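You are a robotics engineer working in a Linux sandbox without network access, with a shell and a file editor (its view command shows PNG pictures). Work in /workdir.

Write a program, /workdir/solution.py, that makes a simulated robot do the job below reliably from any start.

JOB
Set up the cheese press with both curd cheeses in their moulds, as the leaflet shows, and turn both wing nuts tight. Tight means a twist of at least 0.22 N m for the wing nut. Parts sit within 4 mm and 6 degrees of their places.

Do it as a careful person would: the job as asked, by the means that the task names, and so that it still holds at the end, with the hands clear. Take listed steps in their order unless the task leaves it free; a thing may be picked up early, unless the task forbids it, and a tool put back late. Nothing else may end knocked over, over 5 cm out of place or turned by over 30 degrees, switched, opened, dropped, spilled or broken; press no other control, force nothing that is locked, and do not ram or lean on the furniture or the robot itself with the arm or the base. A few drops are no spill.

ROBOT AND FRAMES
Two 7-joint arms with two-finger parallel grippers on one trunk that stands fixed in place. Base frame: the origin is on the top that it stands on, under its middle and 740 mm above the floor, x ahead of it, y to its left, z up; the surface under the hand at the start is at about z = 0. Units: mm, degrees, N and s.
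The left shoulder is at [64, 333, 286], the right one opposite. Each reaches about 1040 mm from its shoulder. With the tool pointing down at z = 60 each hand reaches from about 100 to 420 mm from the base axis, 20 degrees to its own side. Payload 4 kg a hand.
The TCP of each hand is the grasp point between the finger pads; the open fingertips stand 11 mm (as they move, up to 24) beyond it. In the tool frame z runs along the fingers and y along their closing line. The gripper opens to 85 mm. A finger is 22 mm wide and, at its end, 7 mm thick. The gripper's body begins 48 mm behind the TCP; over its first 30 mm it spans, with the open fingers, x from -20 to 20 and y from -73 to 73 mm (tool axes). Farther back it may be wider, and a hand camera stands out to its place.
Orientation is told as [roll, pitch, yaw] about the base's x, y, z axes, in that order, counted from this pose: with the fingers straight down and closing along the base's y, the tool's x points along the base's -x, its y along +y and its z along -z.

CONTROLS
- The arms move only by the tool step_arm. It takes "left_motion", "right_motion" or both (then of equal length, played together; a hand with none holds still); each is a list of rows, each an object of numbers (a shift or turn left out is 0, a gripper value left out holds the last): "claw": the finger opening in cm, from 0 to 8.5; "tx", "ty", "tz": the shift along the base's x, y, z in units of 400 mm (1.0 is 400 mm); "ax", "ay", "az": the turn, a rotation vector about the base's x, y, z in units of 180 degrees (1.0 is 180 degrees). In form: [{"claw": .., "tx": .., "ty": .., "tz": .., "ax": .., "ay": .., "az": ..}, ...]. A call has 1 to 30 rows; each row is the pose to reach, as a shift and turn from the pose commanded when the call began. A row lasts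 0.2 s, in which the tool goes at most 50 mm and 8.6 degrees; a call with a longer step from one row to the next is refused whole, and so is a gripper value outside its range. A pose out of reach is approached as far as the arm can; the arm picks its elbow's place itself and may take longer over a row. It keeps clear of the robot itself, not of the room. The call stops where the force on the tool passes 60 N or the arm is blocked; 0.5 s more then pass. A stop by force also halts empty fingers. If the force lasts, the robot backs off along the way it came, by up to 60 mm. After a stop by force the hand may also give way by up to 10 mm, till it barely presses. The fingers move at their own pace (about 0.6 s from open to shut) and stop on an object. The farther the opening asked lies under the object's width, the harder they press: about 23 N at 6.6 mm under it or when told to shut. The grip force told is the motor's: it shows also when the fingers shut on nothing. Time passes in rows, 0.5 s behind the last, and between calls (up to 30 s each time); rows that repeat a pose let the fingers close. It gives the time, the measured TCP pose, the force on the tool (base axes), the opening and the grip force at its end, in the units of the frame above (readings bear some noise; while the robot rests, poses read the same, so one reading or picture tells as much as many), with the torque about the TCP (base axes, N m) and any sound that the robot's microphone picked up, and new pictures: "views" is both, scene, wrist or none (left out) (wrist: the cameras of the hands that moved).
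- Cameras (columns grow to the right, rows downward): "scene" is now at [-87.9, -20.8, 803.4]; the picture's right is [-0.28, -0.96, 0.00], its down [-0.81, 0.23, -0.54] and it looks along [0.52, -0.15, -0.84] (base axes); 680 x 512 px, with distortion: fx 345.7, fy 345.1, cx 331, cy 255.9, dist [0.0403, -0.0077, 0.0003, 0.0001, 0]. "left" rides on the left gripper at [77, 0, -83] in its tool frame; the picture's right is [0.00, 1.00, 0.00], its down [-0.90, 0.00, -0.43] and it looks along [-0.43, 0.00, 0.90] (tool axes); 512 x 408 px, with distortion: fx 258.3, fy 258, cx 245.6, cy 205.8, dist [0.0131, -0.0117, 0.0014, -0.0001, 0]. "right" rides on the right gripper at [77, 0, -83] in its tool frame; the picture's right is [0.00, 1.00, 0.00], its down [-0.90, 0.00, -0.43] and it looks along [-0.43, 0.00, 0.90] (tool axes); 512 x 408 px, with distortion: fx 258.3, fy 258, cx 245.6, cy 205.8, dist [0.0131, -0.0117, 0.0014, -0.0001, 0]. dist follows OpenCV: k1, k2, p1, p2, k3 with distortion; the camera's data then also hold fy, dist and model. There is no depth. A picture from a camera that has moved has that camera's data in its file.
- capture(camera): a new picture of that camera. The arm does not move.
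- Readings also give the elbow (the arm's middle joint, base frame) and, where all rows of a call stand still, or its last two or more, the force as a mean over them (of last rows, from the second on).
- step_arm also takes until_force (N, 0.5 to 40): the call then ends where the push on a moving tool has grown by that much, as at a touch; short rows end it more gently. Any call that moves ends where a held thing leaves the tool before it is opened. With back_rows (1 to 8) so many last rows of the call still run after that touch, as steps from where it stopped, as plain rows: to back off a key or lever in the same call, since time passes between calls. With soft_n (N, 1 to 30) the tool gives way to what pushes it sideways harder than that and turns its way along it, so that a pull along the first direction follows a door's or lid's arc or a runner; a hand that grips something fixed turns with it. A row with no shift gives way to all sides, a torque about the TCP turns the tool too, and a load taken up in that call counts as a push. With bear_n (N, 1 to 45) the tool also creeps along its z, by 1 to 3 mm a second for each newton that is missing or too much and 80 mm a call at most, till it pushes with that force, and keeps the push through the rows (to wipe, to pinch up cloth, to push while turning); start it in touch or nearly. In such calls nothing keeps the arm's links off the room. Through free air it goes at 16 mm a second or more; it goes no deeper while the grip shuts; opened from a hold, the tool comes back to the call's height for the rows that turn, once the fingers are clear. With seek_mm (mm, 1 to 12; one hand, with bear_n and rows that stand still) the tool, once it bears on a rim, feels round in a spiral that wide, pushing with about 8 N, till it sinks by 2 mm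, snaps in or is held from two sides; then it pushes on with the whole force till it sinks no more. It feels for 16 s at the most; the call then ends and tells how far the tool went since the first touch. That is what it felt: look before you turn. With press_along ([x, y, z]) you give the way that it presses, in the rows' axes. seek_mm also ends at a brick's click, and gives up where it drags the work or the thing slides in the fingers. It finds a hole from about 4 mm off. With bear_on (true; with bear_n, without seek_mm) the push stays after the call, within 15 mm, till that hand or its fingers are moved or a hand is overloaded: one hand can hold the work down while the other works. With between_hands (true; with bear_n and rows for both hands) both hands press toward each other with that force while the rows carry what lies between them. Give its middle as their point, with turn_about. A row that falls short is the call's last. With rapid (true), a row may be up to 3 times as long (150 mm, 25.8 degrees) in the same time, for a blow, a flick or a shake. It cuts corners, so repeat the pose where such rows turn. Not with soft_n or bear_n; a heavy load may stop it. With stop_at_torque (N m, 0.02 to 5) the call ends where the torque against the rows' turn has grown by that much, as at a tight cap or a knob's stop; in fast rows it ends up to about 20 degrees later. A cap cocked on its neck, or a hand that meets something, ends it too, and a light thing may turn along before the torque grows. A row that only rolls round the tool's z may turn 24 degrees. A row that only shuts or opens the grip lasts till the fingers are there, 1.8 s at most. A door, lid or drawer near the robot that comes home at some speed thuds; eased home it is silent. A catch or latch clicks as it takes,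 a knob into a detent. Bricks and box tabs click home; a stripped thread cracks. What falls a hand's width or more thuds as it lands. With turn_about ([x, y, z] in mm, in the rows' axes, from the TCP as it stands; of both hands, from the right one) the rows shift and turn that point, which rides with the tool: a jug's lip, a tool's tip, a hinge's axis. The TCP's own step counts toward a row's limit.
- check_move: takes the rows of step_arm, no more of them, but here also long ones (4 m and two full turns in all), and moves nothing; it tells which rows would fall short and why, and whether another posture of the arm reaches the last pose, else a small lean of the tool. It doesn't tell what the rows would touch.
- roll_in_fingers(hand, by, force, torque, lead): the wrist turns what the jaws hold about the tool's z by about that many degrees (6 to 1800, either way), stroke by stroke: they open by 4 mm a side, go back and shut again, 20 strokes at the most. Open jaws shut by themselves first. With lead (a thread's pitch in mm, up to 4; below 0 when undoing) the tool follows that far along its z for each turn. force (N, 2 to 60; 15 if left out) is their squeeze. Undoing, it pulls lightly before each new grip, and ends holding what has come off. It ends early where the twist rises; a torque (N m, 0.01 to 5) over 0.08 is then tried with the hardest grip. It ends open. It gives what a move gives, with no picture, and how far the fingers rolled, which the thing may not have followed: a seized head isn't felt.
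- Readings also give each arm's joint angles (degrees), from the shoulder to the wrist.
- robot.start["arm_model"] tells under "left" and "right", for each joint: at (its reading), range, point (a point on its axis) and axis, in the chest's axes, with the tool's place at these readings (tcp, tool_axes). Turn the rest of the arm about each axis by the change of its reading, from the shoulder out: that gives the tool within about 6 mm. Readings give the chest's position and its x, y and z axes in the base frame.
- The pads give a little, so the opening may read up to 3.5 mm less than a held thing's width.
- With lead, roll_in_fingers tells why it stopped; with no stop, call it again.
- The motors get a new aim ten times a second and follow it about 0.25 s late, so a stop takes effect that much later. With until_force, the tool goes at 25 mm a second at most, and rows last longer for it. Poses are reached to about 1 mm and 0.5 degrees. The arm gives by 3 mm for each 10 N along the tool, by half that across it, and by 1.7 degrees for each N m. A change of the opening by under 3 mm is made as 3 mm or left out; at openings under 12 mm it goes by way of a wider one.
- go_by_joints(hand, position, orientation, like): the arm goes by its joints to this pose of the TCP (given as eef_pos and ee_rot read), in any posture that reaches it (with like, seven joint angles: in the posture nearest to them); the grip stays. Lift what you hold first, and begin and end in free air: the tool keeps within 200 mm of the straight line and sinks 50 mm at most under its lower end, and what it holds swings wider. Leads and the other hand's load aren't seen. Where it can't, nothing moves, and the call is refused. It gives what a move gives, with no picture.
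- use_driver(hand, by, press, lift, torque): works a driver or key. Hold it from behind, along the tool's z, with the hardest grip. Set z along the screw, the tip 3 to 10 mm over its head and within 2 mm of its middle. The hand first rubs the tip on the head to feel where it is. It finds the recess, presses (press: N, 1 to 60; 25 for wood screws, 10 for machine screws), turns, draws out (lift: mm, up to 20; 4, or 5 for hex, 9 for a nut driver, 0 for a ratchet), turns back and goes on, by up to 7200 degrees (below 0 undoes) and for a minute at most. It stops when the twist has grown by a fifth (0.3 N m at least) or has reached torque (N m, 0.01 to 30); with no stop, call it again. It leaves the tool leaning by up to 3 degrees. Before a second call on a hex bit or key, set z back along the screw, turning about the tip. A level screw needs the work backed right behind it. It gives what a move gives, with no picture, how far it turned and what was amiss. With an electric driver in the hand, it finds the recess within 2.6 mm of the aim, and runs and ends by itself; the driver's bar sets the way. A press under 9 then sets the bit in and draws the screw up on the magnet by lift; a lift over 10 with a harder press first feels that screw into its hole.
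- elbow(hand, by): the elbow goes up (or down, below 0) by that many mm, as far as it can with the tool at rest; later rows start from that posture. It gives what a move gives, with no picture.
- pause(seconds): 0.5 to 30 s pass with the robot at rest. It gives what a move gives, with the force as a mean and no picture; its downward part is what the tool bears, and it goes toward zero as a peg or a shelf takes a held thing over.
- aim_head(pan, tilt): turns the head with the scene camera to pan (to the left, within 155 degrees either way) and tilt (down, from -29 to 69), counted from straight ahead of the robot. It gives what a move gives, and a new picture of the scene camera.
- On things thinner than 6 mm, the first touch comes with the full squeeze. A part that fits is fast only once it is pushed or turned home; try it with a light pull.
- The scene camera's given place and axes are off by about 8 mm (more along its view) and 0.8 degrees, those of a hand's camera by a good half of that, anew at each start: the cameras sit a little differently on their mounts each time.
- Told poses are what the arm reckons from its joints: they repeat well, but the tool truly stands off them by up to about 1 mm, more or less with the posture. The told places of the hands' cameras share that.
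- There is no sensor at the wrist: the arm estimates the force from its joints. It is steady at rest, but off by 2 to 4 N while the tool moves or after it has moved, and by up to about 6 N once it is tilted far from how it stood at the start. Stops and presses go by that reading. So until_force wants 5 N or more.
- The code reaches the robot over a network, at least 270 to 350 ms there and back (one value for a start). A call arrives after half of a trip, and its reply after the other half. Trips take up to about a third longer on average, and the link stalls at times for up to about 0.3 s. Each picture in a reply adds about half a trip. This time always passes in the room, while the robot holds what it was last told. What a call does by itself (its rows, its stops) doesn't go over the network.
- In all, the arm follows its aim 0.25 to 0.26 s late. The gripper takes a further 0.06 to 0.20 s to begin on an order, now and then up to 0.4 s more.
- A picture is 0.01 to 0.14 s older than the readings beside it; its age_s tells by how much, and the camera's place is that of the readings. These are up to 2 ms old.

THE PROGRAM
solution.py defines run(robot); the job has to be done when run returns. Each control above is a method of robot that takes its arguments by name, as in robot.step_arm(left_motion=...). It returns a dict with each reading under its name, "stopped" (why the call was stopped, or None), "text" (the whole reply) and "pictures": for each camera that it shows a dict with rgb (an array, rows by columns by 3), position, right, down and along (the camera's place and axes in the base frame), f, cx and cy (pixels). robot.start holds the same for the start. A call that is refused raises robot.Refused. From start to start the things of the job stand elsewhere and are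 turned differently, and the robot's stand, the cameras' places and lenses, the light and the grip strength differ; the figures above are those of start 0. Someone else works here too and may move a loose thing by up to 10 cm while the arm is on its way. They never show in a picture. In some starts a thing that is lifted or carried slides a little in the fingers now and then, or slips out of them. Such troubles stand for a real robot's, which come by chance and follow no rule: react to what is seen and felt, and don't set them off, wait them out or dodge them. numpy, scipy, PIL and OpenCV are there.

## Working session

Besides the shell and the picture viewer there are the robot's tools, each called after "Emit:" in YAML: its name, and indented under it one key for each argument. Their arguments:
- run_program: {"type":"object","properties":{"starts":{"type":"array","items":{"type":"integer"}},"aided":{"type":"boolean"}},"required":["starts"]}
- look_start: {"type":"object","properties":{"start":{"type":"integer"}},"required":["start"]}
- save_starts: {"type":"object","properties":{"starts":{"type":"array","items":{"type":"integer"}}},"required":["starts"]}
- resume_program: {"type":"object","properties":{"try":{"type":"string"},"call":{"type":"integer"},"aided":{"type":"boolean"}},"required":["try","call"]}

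Start 0 reads:
time: 0.0
left_eef_pos: [453.0, -78.9, 354.3]
left_ee_rot: [0.0, 0.0, 0.1]
left_ft_force: [0.0, 0.0, 0.0]
left_moment: [0.0, 0.0, 0.0]
left_width: 85.3
left_grasp_force: 0.1
left_joint angles: [49.8, 37.4, 9.7, 44.8, -5.9, 98.2, 137.1]
left_elbow: [228.9, 137.9, 620.0]
right_eef_pos: [426.4, -460.2, 308.8]
right_ee_rot: [0.0, 0.0, 0.0]
right_ft_force: [0.0, 0.0, 0.0]
right_moment: [0.0, 0.0, 0.0]
right_width: 85.3
right_grasp_force: 0.1
right_joint angles: [25.9, 16.4, 60.1, 94.6, -14.5, 77.4, -143.6]
right_elbow: [175.9, -283.2, 688.0]
chest position: [-0.2, -0.1, 285.7]
chest axes: [[1.0, 0.0004, 0.0], [-0.0004, 1.0, 0.0], [0.0, 0.0, 1.0]]
head pan, tilt: [-16.0, 57.5]
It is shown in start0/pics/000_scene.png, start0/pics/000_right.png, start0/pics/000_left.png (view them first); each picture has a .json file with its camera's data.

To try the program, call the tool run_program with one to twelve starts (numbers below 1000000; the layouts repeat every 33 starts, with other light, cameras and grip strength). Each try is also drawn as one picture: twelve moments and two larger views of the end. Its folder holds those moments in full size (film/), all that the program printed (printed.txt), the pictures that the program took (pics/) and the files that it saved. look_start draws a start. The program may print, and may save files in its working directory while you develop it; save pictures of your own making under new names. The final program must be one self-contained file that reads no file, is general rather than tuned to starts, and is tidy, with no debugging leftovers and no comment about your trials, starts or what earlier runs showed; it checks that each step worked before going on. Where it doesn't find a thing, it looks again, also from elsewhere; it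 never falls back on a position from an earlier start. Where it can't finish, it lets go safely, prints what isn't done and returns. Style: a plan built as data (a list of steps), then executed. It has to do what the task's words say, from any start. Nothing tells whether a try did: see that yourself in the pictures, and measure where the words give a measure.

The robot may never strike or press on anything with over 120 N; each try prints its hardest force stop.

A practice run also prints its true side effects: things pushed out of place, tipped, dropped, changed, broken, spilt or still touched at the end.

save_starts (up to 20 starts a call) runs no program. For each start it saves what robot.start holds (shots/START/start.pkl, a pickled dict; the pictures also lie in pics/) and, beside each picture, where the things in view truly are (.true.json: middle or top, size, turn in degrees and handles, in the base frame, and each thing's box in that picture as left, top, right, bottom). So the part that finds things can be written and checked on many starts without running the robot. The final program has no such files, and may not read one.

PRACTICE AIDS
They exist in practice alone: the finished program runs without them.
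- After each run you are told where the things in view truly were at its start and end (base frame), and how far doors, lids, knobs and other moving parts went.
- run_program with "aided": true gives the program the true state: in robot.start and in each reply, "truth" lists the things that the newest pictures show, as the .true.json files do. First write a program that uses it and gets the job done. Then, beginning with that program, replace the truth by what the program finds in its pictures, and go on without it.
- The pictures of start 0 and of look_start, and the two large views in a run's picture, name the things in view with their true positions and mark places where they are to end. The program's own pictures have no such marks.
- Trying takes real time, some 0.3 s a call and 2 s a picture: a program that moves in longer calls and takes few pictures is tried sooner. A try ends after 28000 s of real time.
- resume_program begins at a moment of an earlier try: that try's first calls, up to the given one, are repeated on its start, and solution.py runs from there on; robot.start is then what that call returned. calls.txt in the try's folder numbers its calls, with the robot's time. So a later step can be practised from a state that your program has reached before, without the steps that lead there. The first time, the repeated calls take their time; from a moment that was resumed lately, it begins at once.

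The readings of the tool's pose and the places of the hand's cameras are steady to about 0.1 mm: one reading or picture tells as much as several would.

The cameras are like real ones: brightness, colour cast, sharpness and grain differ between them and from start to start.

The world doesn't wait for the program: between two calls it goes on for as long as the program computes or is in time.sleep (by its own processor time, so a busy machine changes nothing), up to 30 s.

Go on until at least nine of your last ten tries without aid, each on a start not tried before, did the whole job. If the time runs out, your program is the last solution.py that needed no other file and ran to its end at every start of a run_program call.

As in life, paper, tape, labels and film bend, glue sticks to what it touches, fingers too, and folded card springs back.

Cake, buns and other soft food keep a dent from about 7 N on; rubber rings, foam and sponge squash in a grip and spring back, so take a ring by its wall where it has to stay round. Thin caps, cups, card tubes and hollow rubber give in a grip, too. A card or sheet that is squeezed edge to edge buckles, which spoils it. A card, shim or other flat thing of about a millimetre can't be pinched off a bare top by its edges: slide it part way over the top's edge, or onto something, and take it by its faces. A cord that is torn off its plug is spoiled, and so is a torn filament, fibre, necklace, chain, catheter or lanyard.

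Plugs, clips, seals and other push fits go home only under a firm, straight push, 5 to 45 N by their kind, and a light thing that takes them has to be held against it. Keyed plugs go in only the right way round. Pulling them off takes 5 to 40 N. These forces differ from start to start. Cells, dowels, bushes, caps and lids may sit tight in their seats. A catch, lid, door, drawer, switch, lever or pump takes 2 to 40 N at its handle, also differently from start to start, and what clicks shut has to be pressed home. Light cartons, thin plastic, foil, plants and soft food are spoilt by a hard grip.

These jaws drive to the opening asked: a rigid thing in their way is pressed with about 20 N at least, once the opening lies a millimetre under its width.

```bash
cd /workdir && ls -laR . | head -50 && cat start0/pics/*.json
```

```text
.:
total 16
drwxr-xr-x  4 agent agent 4096 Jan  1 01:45 .
drwxr-xr-x 22 root  root  4096 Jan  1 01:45 ..
drwxr-xr-x  2 agent agent 4096 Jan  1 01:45 pics
drwxr-xr-x  3 agent agent 4096 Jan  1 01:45 start0

./pics:
total 8
drwxr-xr-x 2 agent agent 4096 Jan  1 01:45 .
drwxr-xr-x 4 agent agent 4096 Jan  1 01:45 ..

./start0:
total 12
drwxr-xr-x 3 agent agent 4096 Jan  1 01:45 .
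drwxr-xr-x 4 agent agent 4096 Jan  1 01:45 ..
drwxr-xr-x 2 agent agent 4096 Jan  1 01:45 pics

./start0/pics:
total 1052
drwxr-xr-x 2 agent agent   4096 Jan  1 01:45 .
drwxr-xr-x 3 agent agent   4096 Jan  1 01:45 ..
-rw-r--r-- 1 agent agent    272 Jan  1  1970 000_left.json
-rw-r--r-- 1 agent agent 256524 Jan  1  1970 000_left.png
-rw-r--r-- 1 agent agent    274 Jan  1  1970 000_right.json
-rw-r--r-- 1 agent agent 244537 Jan  1  1970 000_right.png
-rw-r--r-- 1 agent agent    272 Jan  1  1970 000_scene.json
-rw-r--r-- 1 agent agent 548917 Jan  1  1970 000_scene.png
{"position": [376.1, -79.1, 437.0], "right": [0.0017, 1.0, -0.0001], "down": [0.9018, -0.0015, 0.4321], "along": [0.4321, -0.0008, -0.9018], "f": 258.3, "cx": 245.6, "cy": 205.8, "fy": 258.0, "dist": [0.0131, -0.0117, 0.0014, -0.0001, 0], "model": "radial", "age_s": 0.02}{"position": [348.8, -460.8, 391.5], "right": [0.0019, 1.0, -0.0007], "down": [0.9017, -0.0015, 0.4322], "along": [0.4322, -0.0015, -0.9017], "f": 258.3, "cx": 245.6, "cy": 205.8, "fy": 258.0, "dist": [0.0131, -0.0117, 0.0014, -0.0001, 0], "model": "radial", "age_s": 0.045}{"position": [-87.9, -20.8, 803.4], "right": [-0.2758, -0.9612, 0.0], "down": [-0.811, 0.2327, -0.5368], "along": [0.516, -0.1481, -0.8437], "f": 345.7, "cx": 331.0, "cy": 255.9, "fy": 345.1, "dist": [0.0403, -0.0077, 0.0003, 0.0001, 0], "model": "radial", "age_s": 0.026}
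```

View /workdir/start0/pics/000_scene.png

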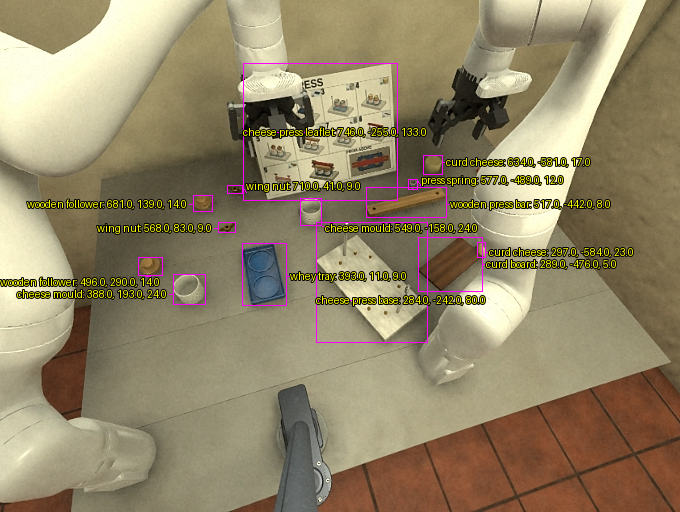

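View /workdir/start0/pics/000_right.png

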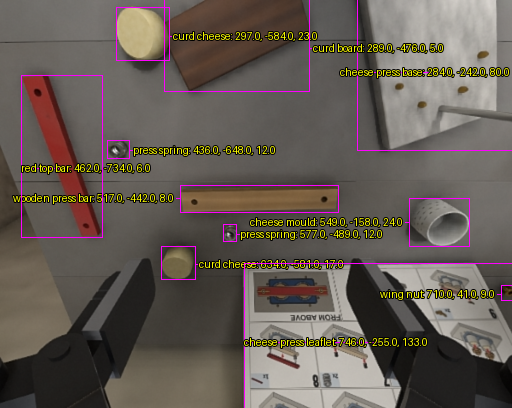

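View /workdir/start0/pics/000_left.png

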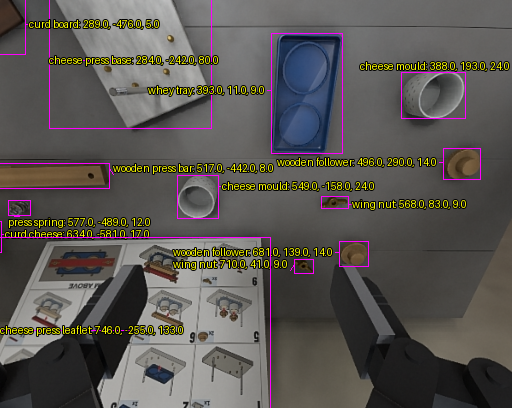

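Emit:
save_starts:
  starts: [0,1,2,3,4,5,6,7,8,9,10,11,12,13,14,15,16,17,18,19]

```text
shots/0: start.pkl, pics/000_scene.true.json, pics/000_right.true.json, pics/000_left.true.json
shots/1: start.pkl, pics/000_scene.true.json, pics/000_right.true.json, pics/000_left.true.json
shots/2: start.pkl, pics/000_scene.true.json, pics/000_right.true.json, pics/000_left.true.json
shots/3: start.pkl, pics/000_scene.true.json, pics/000_right.true.json, pics/000_left.true.json
shots/4: start.pkl, pics/000_scene.true.json, pics/000_right.true.json, pics/000_left.true.json
shots/5: start.pkl, pics/000_scene.true.json, pics/000_right.true.json, pics/000_left.true.json
shots/6: start.pkl, pics/000_scene.true.json, pics/000_right.true.json, pics/000_left.true.json
shots/7: start.pkl, pics/000_scene.true.json, pics/000_right.true.json, pics/000_left.true.json
shots/8: start.pkl, pics/000_scene.true.json, pics/000_right.true.json, pics/000_left.true.json
shots/9: start.pkl, pics/000_scene.true.json, pics/000_right.true.json, pics/000_left.true.json
shots/10: start.pkl, pics/000_scene.true.json, pics/000_right.true.json, pics/000_left.true.json
shots/11: start.pkl, pics/000_scene.true.json, pics/000_right.true.json, pics/000_left.true.json
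shots/12: start.pkl, pics/000_scene.true.json, pics/000_right.true.json, pics/000_left.true.json
shots/13: start.pkl, pics/000_scene.true.json, pics/000_right.true.json, pics/000_left.true.json
shots/14: start.pkl, pics/000_scene.true.json, pics/000_right.true.json, pics/000_left.true.json
shots/15: start.pkl, pics/000_scene.true.json, pics/000_right.true.json, pics/000_left.true.json
shots/16: start.pkl, pics/000_scene.true.json, pics/000_right.true.json, pics/000_left.true.json
shots/17: start.pkl, pics/000_scene.true.json, pics/000_right.true.json, pics/000_left.true.json
shots/18: start.pkl, pics/000_scene.true.json, pics/000_right.true.json, pics/000_left.true.json
shots/19: start.pkl, pics/000_scene.true.json, pics/000_right.true.json, pics/000_left.true.json
```

```bash
cd /workdir && ls -R . | head -80; python3 -c "import cv2, scipy, numpy, sys; print(cv2.__version__, scipy.__version__, numpy.__version__, sys.version)"; nproc; free -g; pip list 2>/dev/null | head -50
```

```text
.:
pics
shots
start0

./pics:

./shots:
0
1
10
11
12
13
14
15
16
17
18
19
2
3
4
5
6
7
8
9

./shots/0:
pics
start.pkl

./shots/0/pics:
000_left.json
000_left.png
000_left.true.json
000_right.json
000_right.png
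000_right.true.json
000_scene.json
000_scene.png
000_scene.true.json

./shots/1:
pics
start.pkl

./shots/1/pics:
000_left.json
000_left.png
000_left.true.json
000_right.json
000_right.png
000_right.true.json
000_scene.json
000_scene.png
000_scene.true.json

./shots/10:
pics
start.pkl

./shots/10/pics:
000_left.json
000_left.png
000_left.true.json
000_right.json
000_right.png
000_right.true.json
000_scene.json
000_scene.png
000_scene.true.json

./shots/11:
pics
start.pkl

./shots/11/pics:
000_left.json
4.12.0 1.16.1 2.3.5 3.13.15 (main, Aug  5 2026, 12:25:43) [GCC 15.3.0]
2
               total        used        free      shared  buff/cache   available
Mem:               3           0           3           0           0           3
Swap:              0           0           0
```

Emit:
save_starts:
  starts: [20,21,22,23,24,25,26,27,28,29,30,31,32]

```text
shots/20: start.pkl, pics/000_scene.true.json, pics/000_right.true.json, pics/000_left.true.json
shots/21: start.pkl, pics/000_scene.true.json, pics/000_right.true.json, pics/000_left.true.json
shots/22: start.pkl, pics/000_scene.true.json, pics/000_right.true.json, pics/000_left.true.json
shots/23: start.pkl, pics/000_scene.true.json, pics/000_right.true.json, pics/000_left.true.json
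shots/24: start.pkl, pics/000_scene.true.json, pics/000_right.true.json, pics/000_left.true.json
shots/25: start.pkl, pics/000_scene.true.json, pics/000_right.true.json, pics/000_left.true.json
shots/26: start.pkl, pics/000_scene.true.json, pics/000_right.true.json, pics/000_left.true.json
shots/27: start.pkl, pics/000_scene.true.json, pics/000_right.true.json, pics/000_left.true.json
shots/28: start.pkl, pics/000_scene.true.json, pics/000_right.true.json, pics/000_left.true.json
shots/29: start.pkl, pics/000_scene.true.json, pics/000_right.true.json, pics/000_left.true.json
shots/30: start.pkl, pics/000_scene.true.json, pics/000_right.true.json, pics/000_left.true.json
shots/31: start.pkl, pics/000_scene.true.json, pics/000_right.true.json, pics/000_left.true.json
shots/32: start.pkl, pics/000_scene.true.json, pics/000_right.true.json, pics/000_left.true.json
```

```bash
cd /workdir && for c in scene right left; do python3 -c "
import json
d=json.load(open('shots/0/pics/000_$c.true.json'))
print(type(d), d.keys() if isinstance(d,dict) else '')
for t in (d if isinstance(d,list) else d.get('things',d)): print(t)
"; done; python3 -c "
import pickle
s=pickle.load(open('shots/0/start.pkl','rb'))
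for k,v in s.items():
    if k=='pictures':
        for kk,vv in v.items(): print(kk,{a:(b if a!='rgb' else b.shape) for a,b in vv.items()})
    else: print(k,repr(v))
"
```

```text
<class 'dict'> dict_keys(['time_s', 'things'])
{'name': 'cheese press base', 'centre': [284.0, -242.0, 80.0], 'size': [270.0, 140.0, 161.0], 'yaw': -159.0, 'tilt': 0, 'foot_top_z': [0.0, 161.0], 'box': [316, 222, 427, 342]}
{'name': 'whey tray', 'centre': [393.0, 11.0, 9.0], 'size': [164.0, 88.0, 18.0], 'yaw': -1.0, 'tilt': 0, 'foot_top_z': [0.0, 18.0], 'box': [242, 243, 286, 305]}
{'name': 'wooden press bar', 'centre': [517.0, -442.0, 8.0], 'size': [244.0, 34.0, 16.0], 'yaw': -89.0, 'tilt': 0, 'foot_top_z': [0.0, 16.0], 'box': [366, 187, 446, 217]}
{'name': 'red top bar', 'centre': [462.0, -734.0, 6.0], 'size': [244.0, 28.0, 12.0], 'yaw': -177.0, 'tilt': 0, 'foot_top_z': [0.0, 12.0]}
{'name': 'cheese mould', 'centre': [549.0, -158.0, 24.0], 'size': [60.0, 60.0, 48.0], 'yaw': 113.0, 'tilt': 0, 'foot_top_z': [0.0, 48.0], 'box': [300, 198, 321, 225]}
{'name': 'curd cheese', 'centre': [634.0, -581.0, 17.0], 'size': [51.0, 51.0, 34.0], 'yaw': -65.0, 'tilt': 0, 'foot_top_z': [0.0, 34.0], 'box': [423, 155, 442, 174]}
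{'name': 'wooden follower', 'centre': [496.0, 290.0, 14.0], 'size': [52.0, 52.0, 28.0], 'yaw': -142.0, 'tilt': 0, 'foot_top_z': [0.0, 28.0], 'box': [138, 257, 162, 275]}
{'name': 'press spring', 'centre': [436.0, -648.0, 12.0], 'size': [21.0, 20.0, 24.0], 'yaw': -138.0, 'tilt': 0, 'foot_top_z': [0.0, 24.0]}
{'name': 'cheese mould', 'centre': [388.0, 193.0, 24.0], 'size': [60.0, 60.0, 48.0], 'yaw': 145.0, 'tilt': 0, 'foot_top_z': [0.0, 48.0], 'box': [173, 274, 205, 304]}
{'name': 'curd cheese', 'centre': [297.0, -584.0, 23.0], 'size': [51.0, 51.0, 34.0], 'yaw': -82.0, 'tilt': 16, 'foot_top_z': [-2.0, 48.0], 'box': [477, 242, 485, 257]}
{'name': 'wooden follower', 'centre': [681.0, 139.0, 14.0], 'size': [52.0, 52.0, 28.0], 'yaw': -91.0, 'tilt': 0, 'foot_top_z': [0.0, 28.0], 'box': [193, 195, 212, 211]}
{'name': 'press spring', 'centre': [577.0, -489.0, 12.0], 'size': [21.0, 20.0, 24.0], 'yaw': -123.0, 'tilt': 0, 'foot_top_z': [0.0, 24.0], 'box': [408, 179, 417, 189]}
{'name': 'wing nut', 'centre': [568.0, 83.0, 9.0], 'size': [46.0, 18.0, 18.0], 'yaw': -77.0, 'tilt': 0, 'foot_top_z': [0.0, 18.0], 'box': [218, 222, 235, 232]}
{'name': 'wing nut', 'centre': [710.0, 41.0, 9.0], 'size': [46.0, 18.0, 18.0], 'yaw': 55.0, 'tilt': 0, 'foot_top_z': [0.0, 18.0], 'box': [227, 185, 242, 193]}
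{'name': 'curd board', 'centre': [289.0, -476.0, 5.0], 'size': [170.0, 80.0, 10.0], 'yaw': -67.0, 'tilt': 0, 'foot_top_z': [0.0, 10.0], 'box': [418, 237, 482, 291]}
{'name': 'cheese press leaflet', 'centre': [746.0, -255.0, 133.0], 'size': [420.0, 193.0, 265.0], 'yaw': -89.0, 'tilt': 0, 'foot_top_z': [0.0, 265.0], 'box': [243, 63, 397, 200]}
<class 'dict'> dict_keys(['time_s', 'things'])
{'name': 'cheese press base', 'centre': [284.0, -242.0, 80.0], 'size': [270.0, 140.0, 161.0], 'yaw': -159.0, 'tilt': 0, 'foot_top_z': [0.0, 161.0], 'box': [357, -11, 517, 150]}
{'name': 'whey tray', 'centre': [393.0, 11.0, 9.0], 'size': [164.0, 88.0, 18.0], 'yaw': -1.0, 'tilt': 0, 'foot_top_z': [0.0, 18.0]}
{'name': 'wooden press bar', 'centre': [517.0, -442.0, 8.0], 'size': [244.0, 34.0, 16.0], 'yaw': -89.0, 'tilt': 0, 'foot_top_z': [0.0, 16.0], 'box': [180, 185, 338, 212]}
{'name': 'red top bar', 'centre': [462.0, -734.0, 6.0], 'size': [244.0, 28.0, 12.0], 'yaw': -177.0, 'tilt': 0, 'foot_top_z': [0.0, 12.0], 'box': [21, 75, 102, 237]}
{'name': 'cheese mould', 'centre': [549.0, -158.0, 24.0], 'size': [60.0, 60.0, 48.0], 'yaw': 113.0, 'tilt': 0, 'foot_top_z': [0.0, 48.0], 'box': [409, 198, 469, 246]}
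{'name': 'curd cheese', 'centre': [634.0, -581.0, 17.0], 'size': [51.0, 51.0, 34.0], 'yaw': -65.0, 'tilt': 0, 'foot_top_z': [0.0, 34.0], 'box': [161, 246, 195, 279]}
{'name': 'wooden follower', 'centre': [496.0, 290.0, 14.0], 'size': [52.0, 52.0, 28.0], 'yaw': -142.0, 'tilt': 0, 'foot_top_z': [0.0, 28.0]}
{'name': 'press spring', 'centre': [436.0, -648.0, 12.0], 'size': [21.0, 20.0, 24.0], 'yaw': -138.0, 'tilt': 0, 'foot_top_z': [0.0, 24.0], 'box': [107, 140, 129, 158]}
{'name': 'cheese mould', 'centre': [388.0, 193.0, 24.0], 'size': [60.0, 60.0, 48.0], 'yaw': 145.0, 'tilt': 0, 'foot_top_z': [0.0, 48.0]}
{'name': 'curd cheese', 'centre': [297.0, -584.0, 23.0], 'size': [51.0, 51.0, 34.0], 'yaw': -82.0, 'tilt': 16, 'foot_top_z': [-2.0, 48.0], 'box': [116, 7, 169, 60]}
{'name': 'wooden follower', 'centre': [681.0, 139.0, 14.0], 'size': [52.0, 52.0, 28.0], 'yaw': -91.0, 'tilt': 0, 'foot_top_z': [0.0, 28.0]}
{'name': 'press spring', 'centre': [577.0, -489.0, 12.0], 'size': [21.0, 20.0, 24.0], 'yaw': -123.0, 'tilt': 0, 'foot_top_z': [0.0, 24.0], 'box': [223, 224, 236, 241]}
{'name': 'wing nut', 'centre': [568.0, 83.0, 9.0], 'size': [46.0, 18.0, 18.0], 'yaw': -77.0, 'tilt': 0, 'foot_top_z': [0.0, 18.0]}
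{'name': 'wing nut', 'centre': [710.0, 41.0, 9.0], 'size': [46.0, 18.0, 18.0], 'yaw': 55.0, 'tilt': 0, 'foot_top_z': [0.0, 18.0], 'box': [501, 285, 518, 300]}
{'name': 'curd board', 'centre': [289.0, -476.0, 5.0], 'size': [170.0, 80.0, 10.0], 'yaw': -67.0, 'tilt': 0, 'foot_top_z': [0.0, 10.0], 'box': [164, -12, 309, 91]}
{'name': 'cheese press leaflet', 'centre': [746.0, -255.0, 133.0], 'size': [420.0, 193.0, 265.0], 'yaw': -89.0, 'tilt': 0, 'foot_top_z': [0.0, 265.0], 'box': [244, 263, 518, 425]}
<class 'dict'> dict_keys(['time_s', 'things'])
{'name': 'cheese press base', 'centre': [284.0, -242.0, 80.0], 'size': [270.0, 140.0, 161.0], 'yaw': -159.0, 'tilt': 0, 'foot_top_z': [0.0, 161.0], 'box': [49, -12, 211, 128]}
{'name': 'whey tray', 'centre': [393.0, 11.0, 9.0], 'size': [164.0, 88.0, 18.0], 'yaw': -1.0, 'tilt': 0, 'foot_top_z': [0.0, 18.0], 'box': [271, 33, 342, 153]}
{'name': 'wooden press bar', 'centre': [517.0, -442.0, 8.0], 'size': [244.0, 34.0, 16.0], 'yaw': -89.0, 'tilt': 0, 'foot_top_z': [0.0, 16.0], 'box': [-27, 163, 109, 188]}
{'name': 'red top bar', 'centre': [462.0, -734.0, 6.0], 'size': [244.0, 28.0, 12.0], 'yaw': -177.0, 'tilt': 0, 'foot_top_z': [0.0, 12.0]}
{'name': 'cheese mould', 'centre': [549.0, -158.0, 24.0], 'size': [60.0, 60.0, 48.0], 'yaw': 113.0, 'tilt': 0, 'foot_top_z': [0.0, 48.0], 'box': [177, 175, 218, 218]}
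{'name': 'curd cheese', 'centre': [634.0, -581.0, 17.0], 'size': [51.0, 51.0, 34.0], 'yaw': -65.0, 'tilt': 0, 'foot_top_z': [0.0, 34.0], 'box': [-27, 221, 1, 252]}
{'name': 'wooden follower', 'centre': [496.0, 290.0, 14.0], 'size': [52.0, 52.0, 28.0], 'yaw': -142.0, 'tilt': 0, 'foot_top_z': [0.0, 28.0], 'box': [443, 148, 480, 179]}
{'name': 'press spring', 'centre': [436.0, -648.0, 12.0], 'size': [21.0, 20.0, 24.0], 'yaw': -138.0, 'tilt': 0, 'foot_top_z': [0.0, 24.0]}
{'name': 'cheese mould', 'centre': [388.0, 193.0, 24.0], 'size': [60.0, 60.0, 48.0], 'yaw': 145.0, 'tilt': 0, 'foot_top_z': [0.0, 48.0], 'box': [401, 72, 465, 118]}
{'name': 'curd cheese', 'centre': [297.0, -584.0, 23.0], 'size': [51.0, 51.0, 34.0], 'yaw': -82.0, 'tilt': 16, 'foot_top_z': [-2.0, 48.0]}
{'name': 'wooden follower', 'centre': [681.0, 139.0, 14.0], 'size': [52.0, 52.0, 28.0], 'yaw': -91.0, 'tilt': 0, 'foot_top_z': [0.0, 28.0], 'box': [339, 241, 368, 266]}
{'name': 'press spring', 'centre': [577.0, -489.0, 12.0], 'size': [21.0, 20.0, 24.0], 'yaw': -123.0, 'tilt': 0, 'foot_top_z': [0.0, 24.0], 'box': [8, 200, 30, 215]}
{'name': 'wing nut', 'centre': [568.0, 83.0, 9.0], 'size': [46.0, 18.0, 18.0], 'yaw': -77.0, 'tilt': 0, 'foot_top_z': [0.0, 18.0], 'box': [321, 196, 348, 208]}
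{'name': 'wing nut', 'centre': [710.0, 41.0, 9.0], 'size': [46.0, 18.0, 18.0], 'yaw': 55.0, 'tilt': 0, 'foot_top_z': [0.0, 18.0], 'box': [294, 259, 313, 273]}
{'name': 'curd board', 'centre': [289.0, -476.0, 5.0], 'size': [170.0, 80.0, 10.0], 'yaw': -67.0, 'tilt': 0, 'foot_top_z': [0.0, 10.0], 'box': [-25, -9, 25, 54]}
{'name': 'cheese press leaflet', 'centre': [746.0, -255.0, 133.0], 'size': [420.0, 193.0, 265.0], 'yaw': -89.0, 'tilt': 0, 'foot_top_z': [0.0, 265.0], 'box': [-7, 237, 270, 425]}
stopped None
text 'time: 0.0\nleft_eef_pos: [453.0, -78.9, 354.3]\nleft_ee_rot: [0.0, 0.0, 0.1]\nleft_ft_force: [0.0, 0.0, 0.0]\nleft_moment: [0.0, 0.0, 0.0]\nleft_width: 85.3\nleft_grasp_force: 0.1\nleft_joint angles: [49.8, 37.4, 9.7, 44.8, -5.9, 98.2, 137.1]\nleft_elbow: [228.9, 137.9, 620.0]\nright_eef_pos: [426.4, -460.2, 308.8]\nright_ee_rot: [0.0, 0.0, 0.0]\nright_ft_force: [0.0, 0.0, 0.0]\nright_moment: [0.0, 0.0, 0.0]\nright_width: 85.3\nright_grasp_force: 0.1\nright_joint angles: [25.9, 16.4, 60.1, 94.6, -14.5, 77.4, -143.6]\nright_elbow: [175.9, -283.2, 688.0]\nchest position: [-0.2, -0.1, 285.7]\nchest axes: [[1.0, 0.0004, 0.0], [-0.0004, 1.0, 0.0], [0.0, 0.0, 1.0]]\nhead pan, tilt: [-16.0, 57.5]'
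time 0.0
left_eef_pos [453.0, -78.9, 354.3]
left_ee_rot [0.0, 0.0, 0.1]
left_ft_force [0.0, 0.0, 0.0]
left_moment [0.0, 0.0, 0.0]
left_width 85.3
left_grasp_force 0.1
left_joint angles [49.8, 37.4, 9.7, 44.8, -5.9, 98.2, 137.1]
left_elbow [228.9, 137.9, 620.0]
right_eef_pos [426.4, -460.2, 308.8]
right_ee_rot [0.0, 0.0, 0.0]
right_ft_force [0.0, 0.0, 0.0]
right_moment [0.0, 0.0, 0.0]
right_width 85.3
right_grasp_force 0.1
right_joint angles [25.9, 16.4, 60.1, 94.6, -14.5, 77.4, -143.6]
right_elbow [175.9, -283.2, 688.0]
chest position [-0.2, -0.1, 285.7]
chest axes [[1.0, 0.0004, 0.0], [-0.0004, 1.0, 0.0], [0.0, 0.0, 1.0]]
head pan, tilt [-16.0, 57.5]
scene {'position': array([-87.9, -20.8, 803.4]), 'right': array([-0.2758, -0.9612,  0.    ]), 'down': array([-0.811 ,  0.2327, -0.5368]), 'along': array([ 0.516 , -0.1481, -0.8437]), 'f': 345.7, 'cx': 331.0, 'cy': 255.9, 'fy': 345.1, 'dist': array([ 0.0403, -0.0077,  0.0003,  0.0001,  0.    ]), 'model': 'radial', 'age_s': 0.026, 'rgb': (512, 680, 3)}
right {'position': array([ 348.8, -460.8,  391.5]), 'right': array([ 1.9e-03,  1.0e+00, -7.0e-04]), 'down': array([ 0.9017, -0.0015,  0.4322]), 'along': array([ 0.4322, -0.0015, -0.9017]), 'f': 258.3, 'cx': 245.6, 'cy': 205.8, 'fy': 258.0, 'dist': array([ 0.0131, -0.0117,  0.0014, -0.0001,  0.    ]), 'model': 'radial', 'age_s': 0.045, 'rgb': (408, 512, 3)}
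left {'position': array([376.1, -79.1, 437. ]), 'right': array([ 1.7e-03,  1.0e+00, -1.0e-04]), 'down': array([ 0.9018, -0.0015,  0.4321]), 'along': array([ 4.321e-01, -8.000e-04, -9.018e-01]), 'f': 258.3, 'cx': 245.6, 'cy': 205.8, 'fy': 258.0, 'dist': array([ 0.0131, -0.0117,  0.0014, -0.0001,  0.    ]), 'model': 'radial', 'age_s': 0.02, 'rgb': (408, 512, 3)}
arm_model {'left': {'at': [49.83, 37.38, 9.74, 44.76, -5.93, 98.2, 137.06], 'range': [[-175.0, 175.0], [-126.0, 126.0], [-175.0, 175.0], [2.0, 145.0], [-175.0, 175.0], [-117.0, 117.0], [-175.0, 175.0]], 'point': [[60.0, 330.0, -128.3], [64.1, 333.5, 0.0], [151.4, 240.0, 167.2], [229.5, 137.7, 333.7], [376.3, -7.5, 362.9], [453.0, -79.0, 378.0], [453.0, -79.1, 210.5]], 'axis': [[0.0, 0.0, -1.0], [0.7641, 0.6451, 0.0], [0.3916, -0.4639, 0.7946], [0.6664, 0.7385, 0.1027], [0.7249, -0.6739, 0.1429], [0.6808, 0.7324, 0.0005], [0.0006, 0.0002, -1.0]], 'slides': [False, False, False, False, False, False, False], 'tcp': [453.1, -79.1, 68.5], 'tool_axes': [[-1.0, -0.0005, -0.0006], [-0.0005, 1.0, 0.0002], [0.0006, 0.0002, -1.0]]}, 'right': {'at': [25.87, 16.42, 60.12, 94.56, -14.54, 77.45, -143.57], 'range': [[-175.0, 175.0], [-126.0, 126.0], [-175.0, 175.0], [2.0, 145.0], [-175.0, 175.0], [-117.0, 117.0], [-175.0, 175.0]], 'point': [[60.0, -330.0, -128.3], [62.3, -334.8, 0.0], [118.6, -314.6, 201.8], [175.5, -283.5, 402.1], [342.7, -399.2, 355.4], [426.0, -460.4, 332.4], [426.2, -460.4, 165.0]], 'axis': [[0.0, 0.0, 1.0], [-0.4363, 0.8998, 0.0], [-0.2544, -0.1234, -0.9592], [0.531, 0.8111, -0.2452], [-0.7855, 0.5797, 0.2166], [0.5938, 0.8046, 0.0], [-0.0006, 0.0005, 1.0]], 'slides': [False, False, False, False, False, False, False], 'tcp': [426.3, -460.4, 22.9], 'tool_axes': [[-1.0, -0.0001, -0.0006], [-0.0001, 1.0, -0.0005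], [0.0006, -0.0005, -1.0]]}}
```

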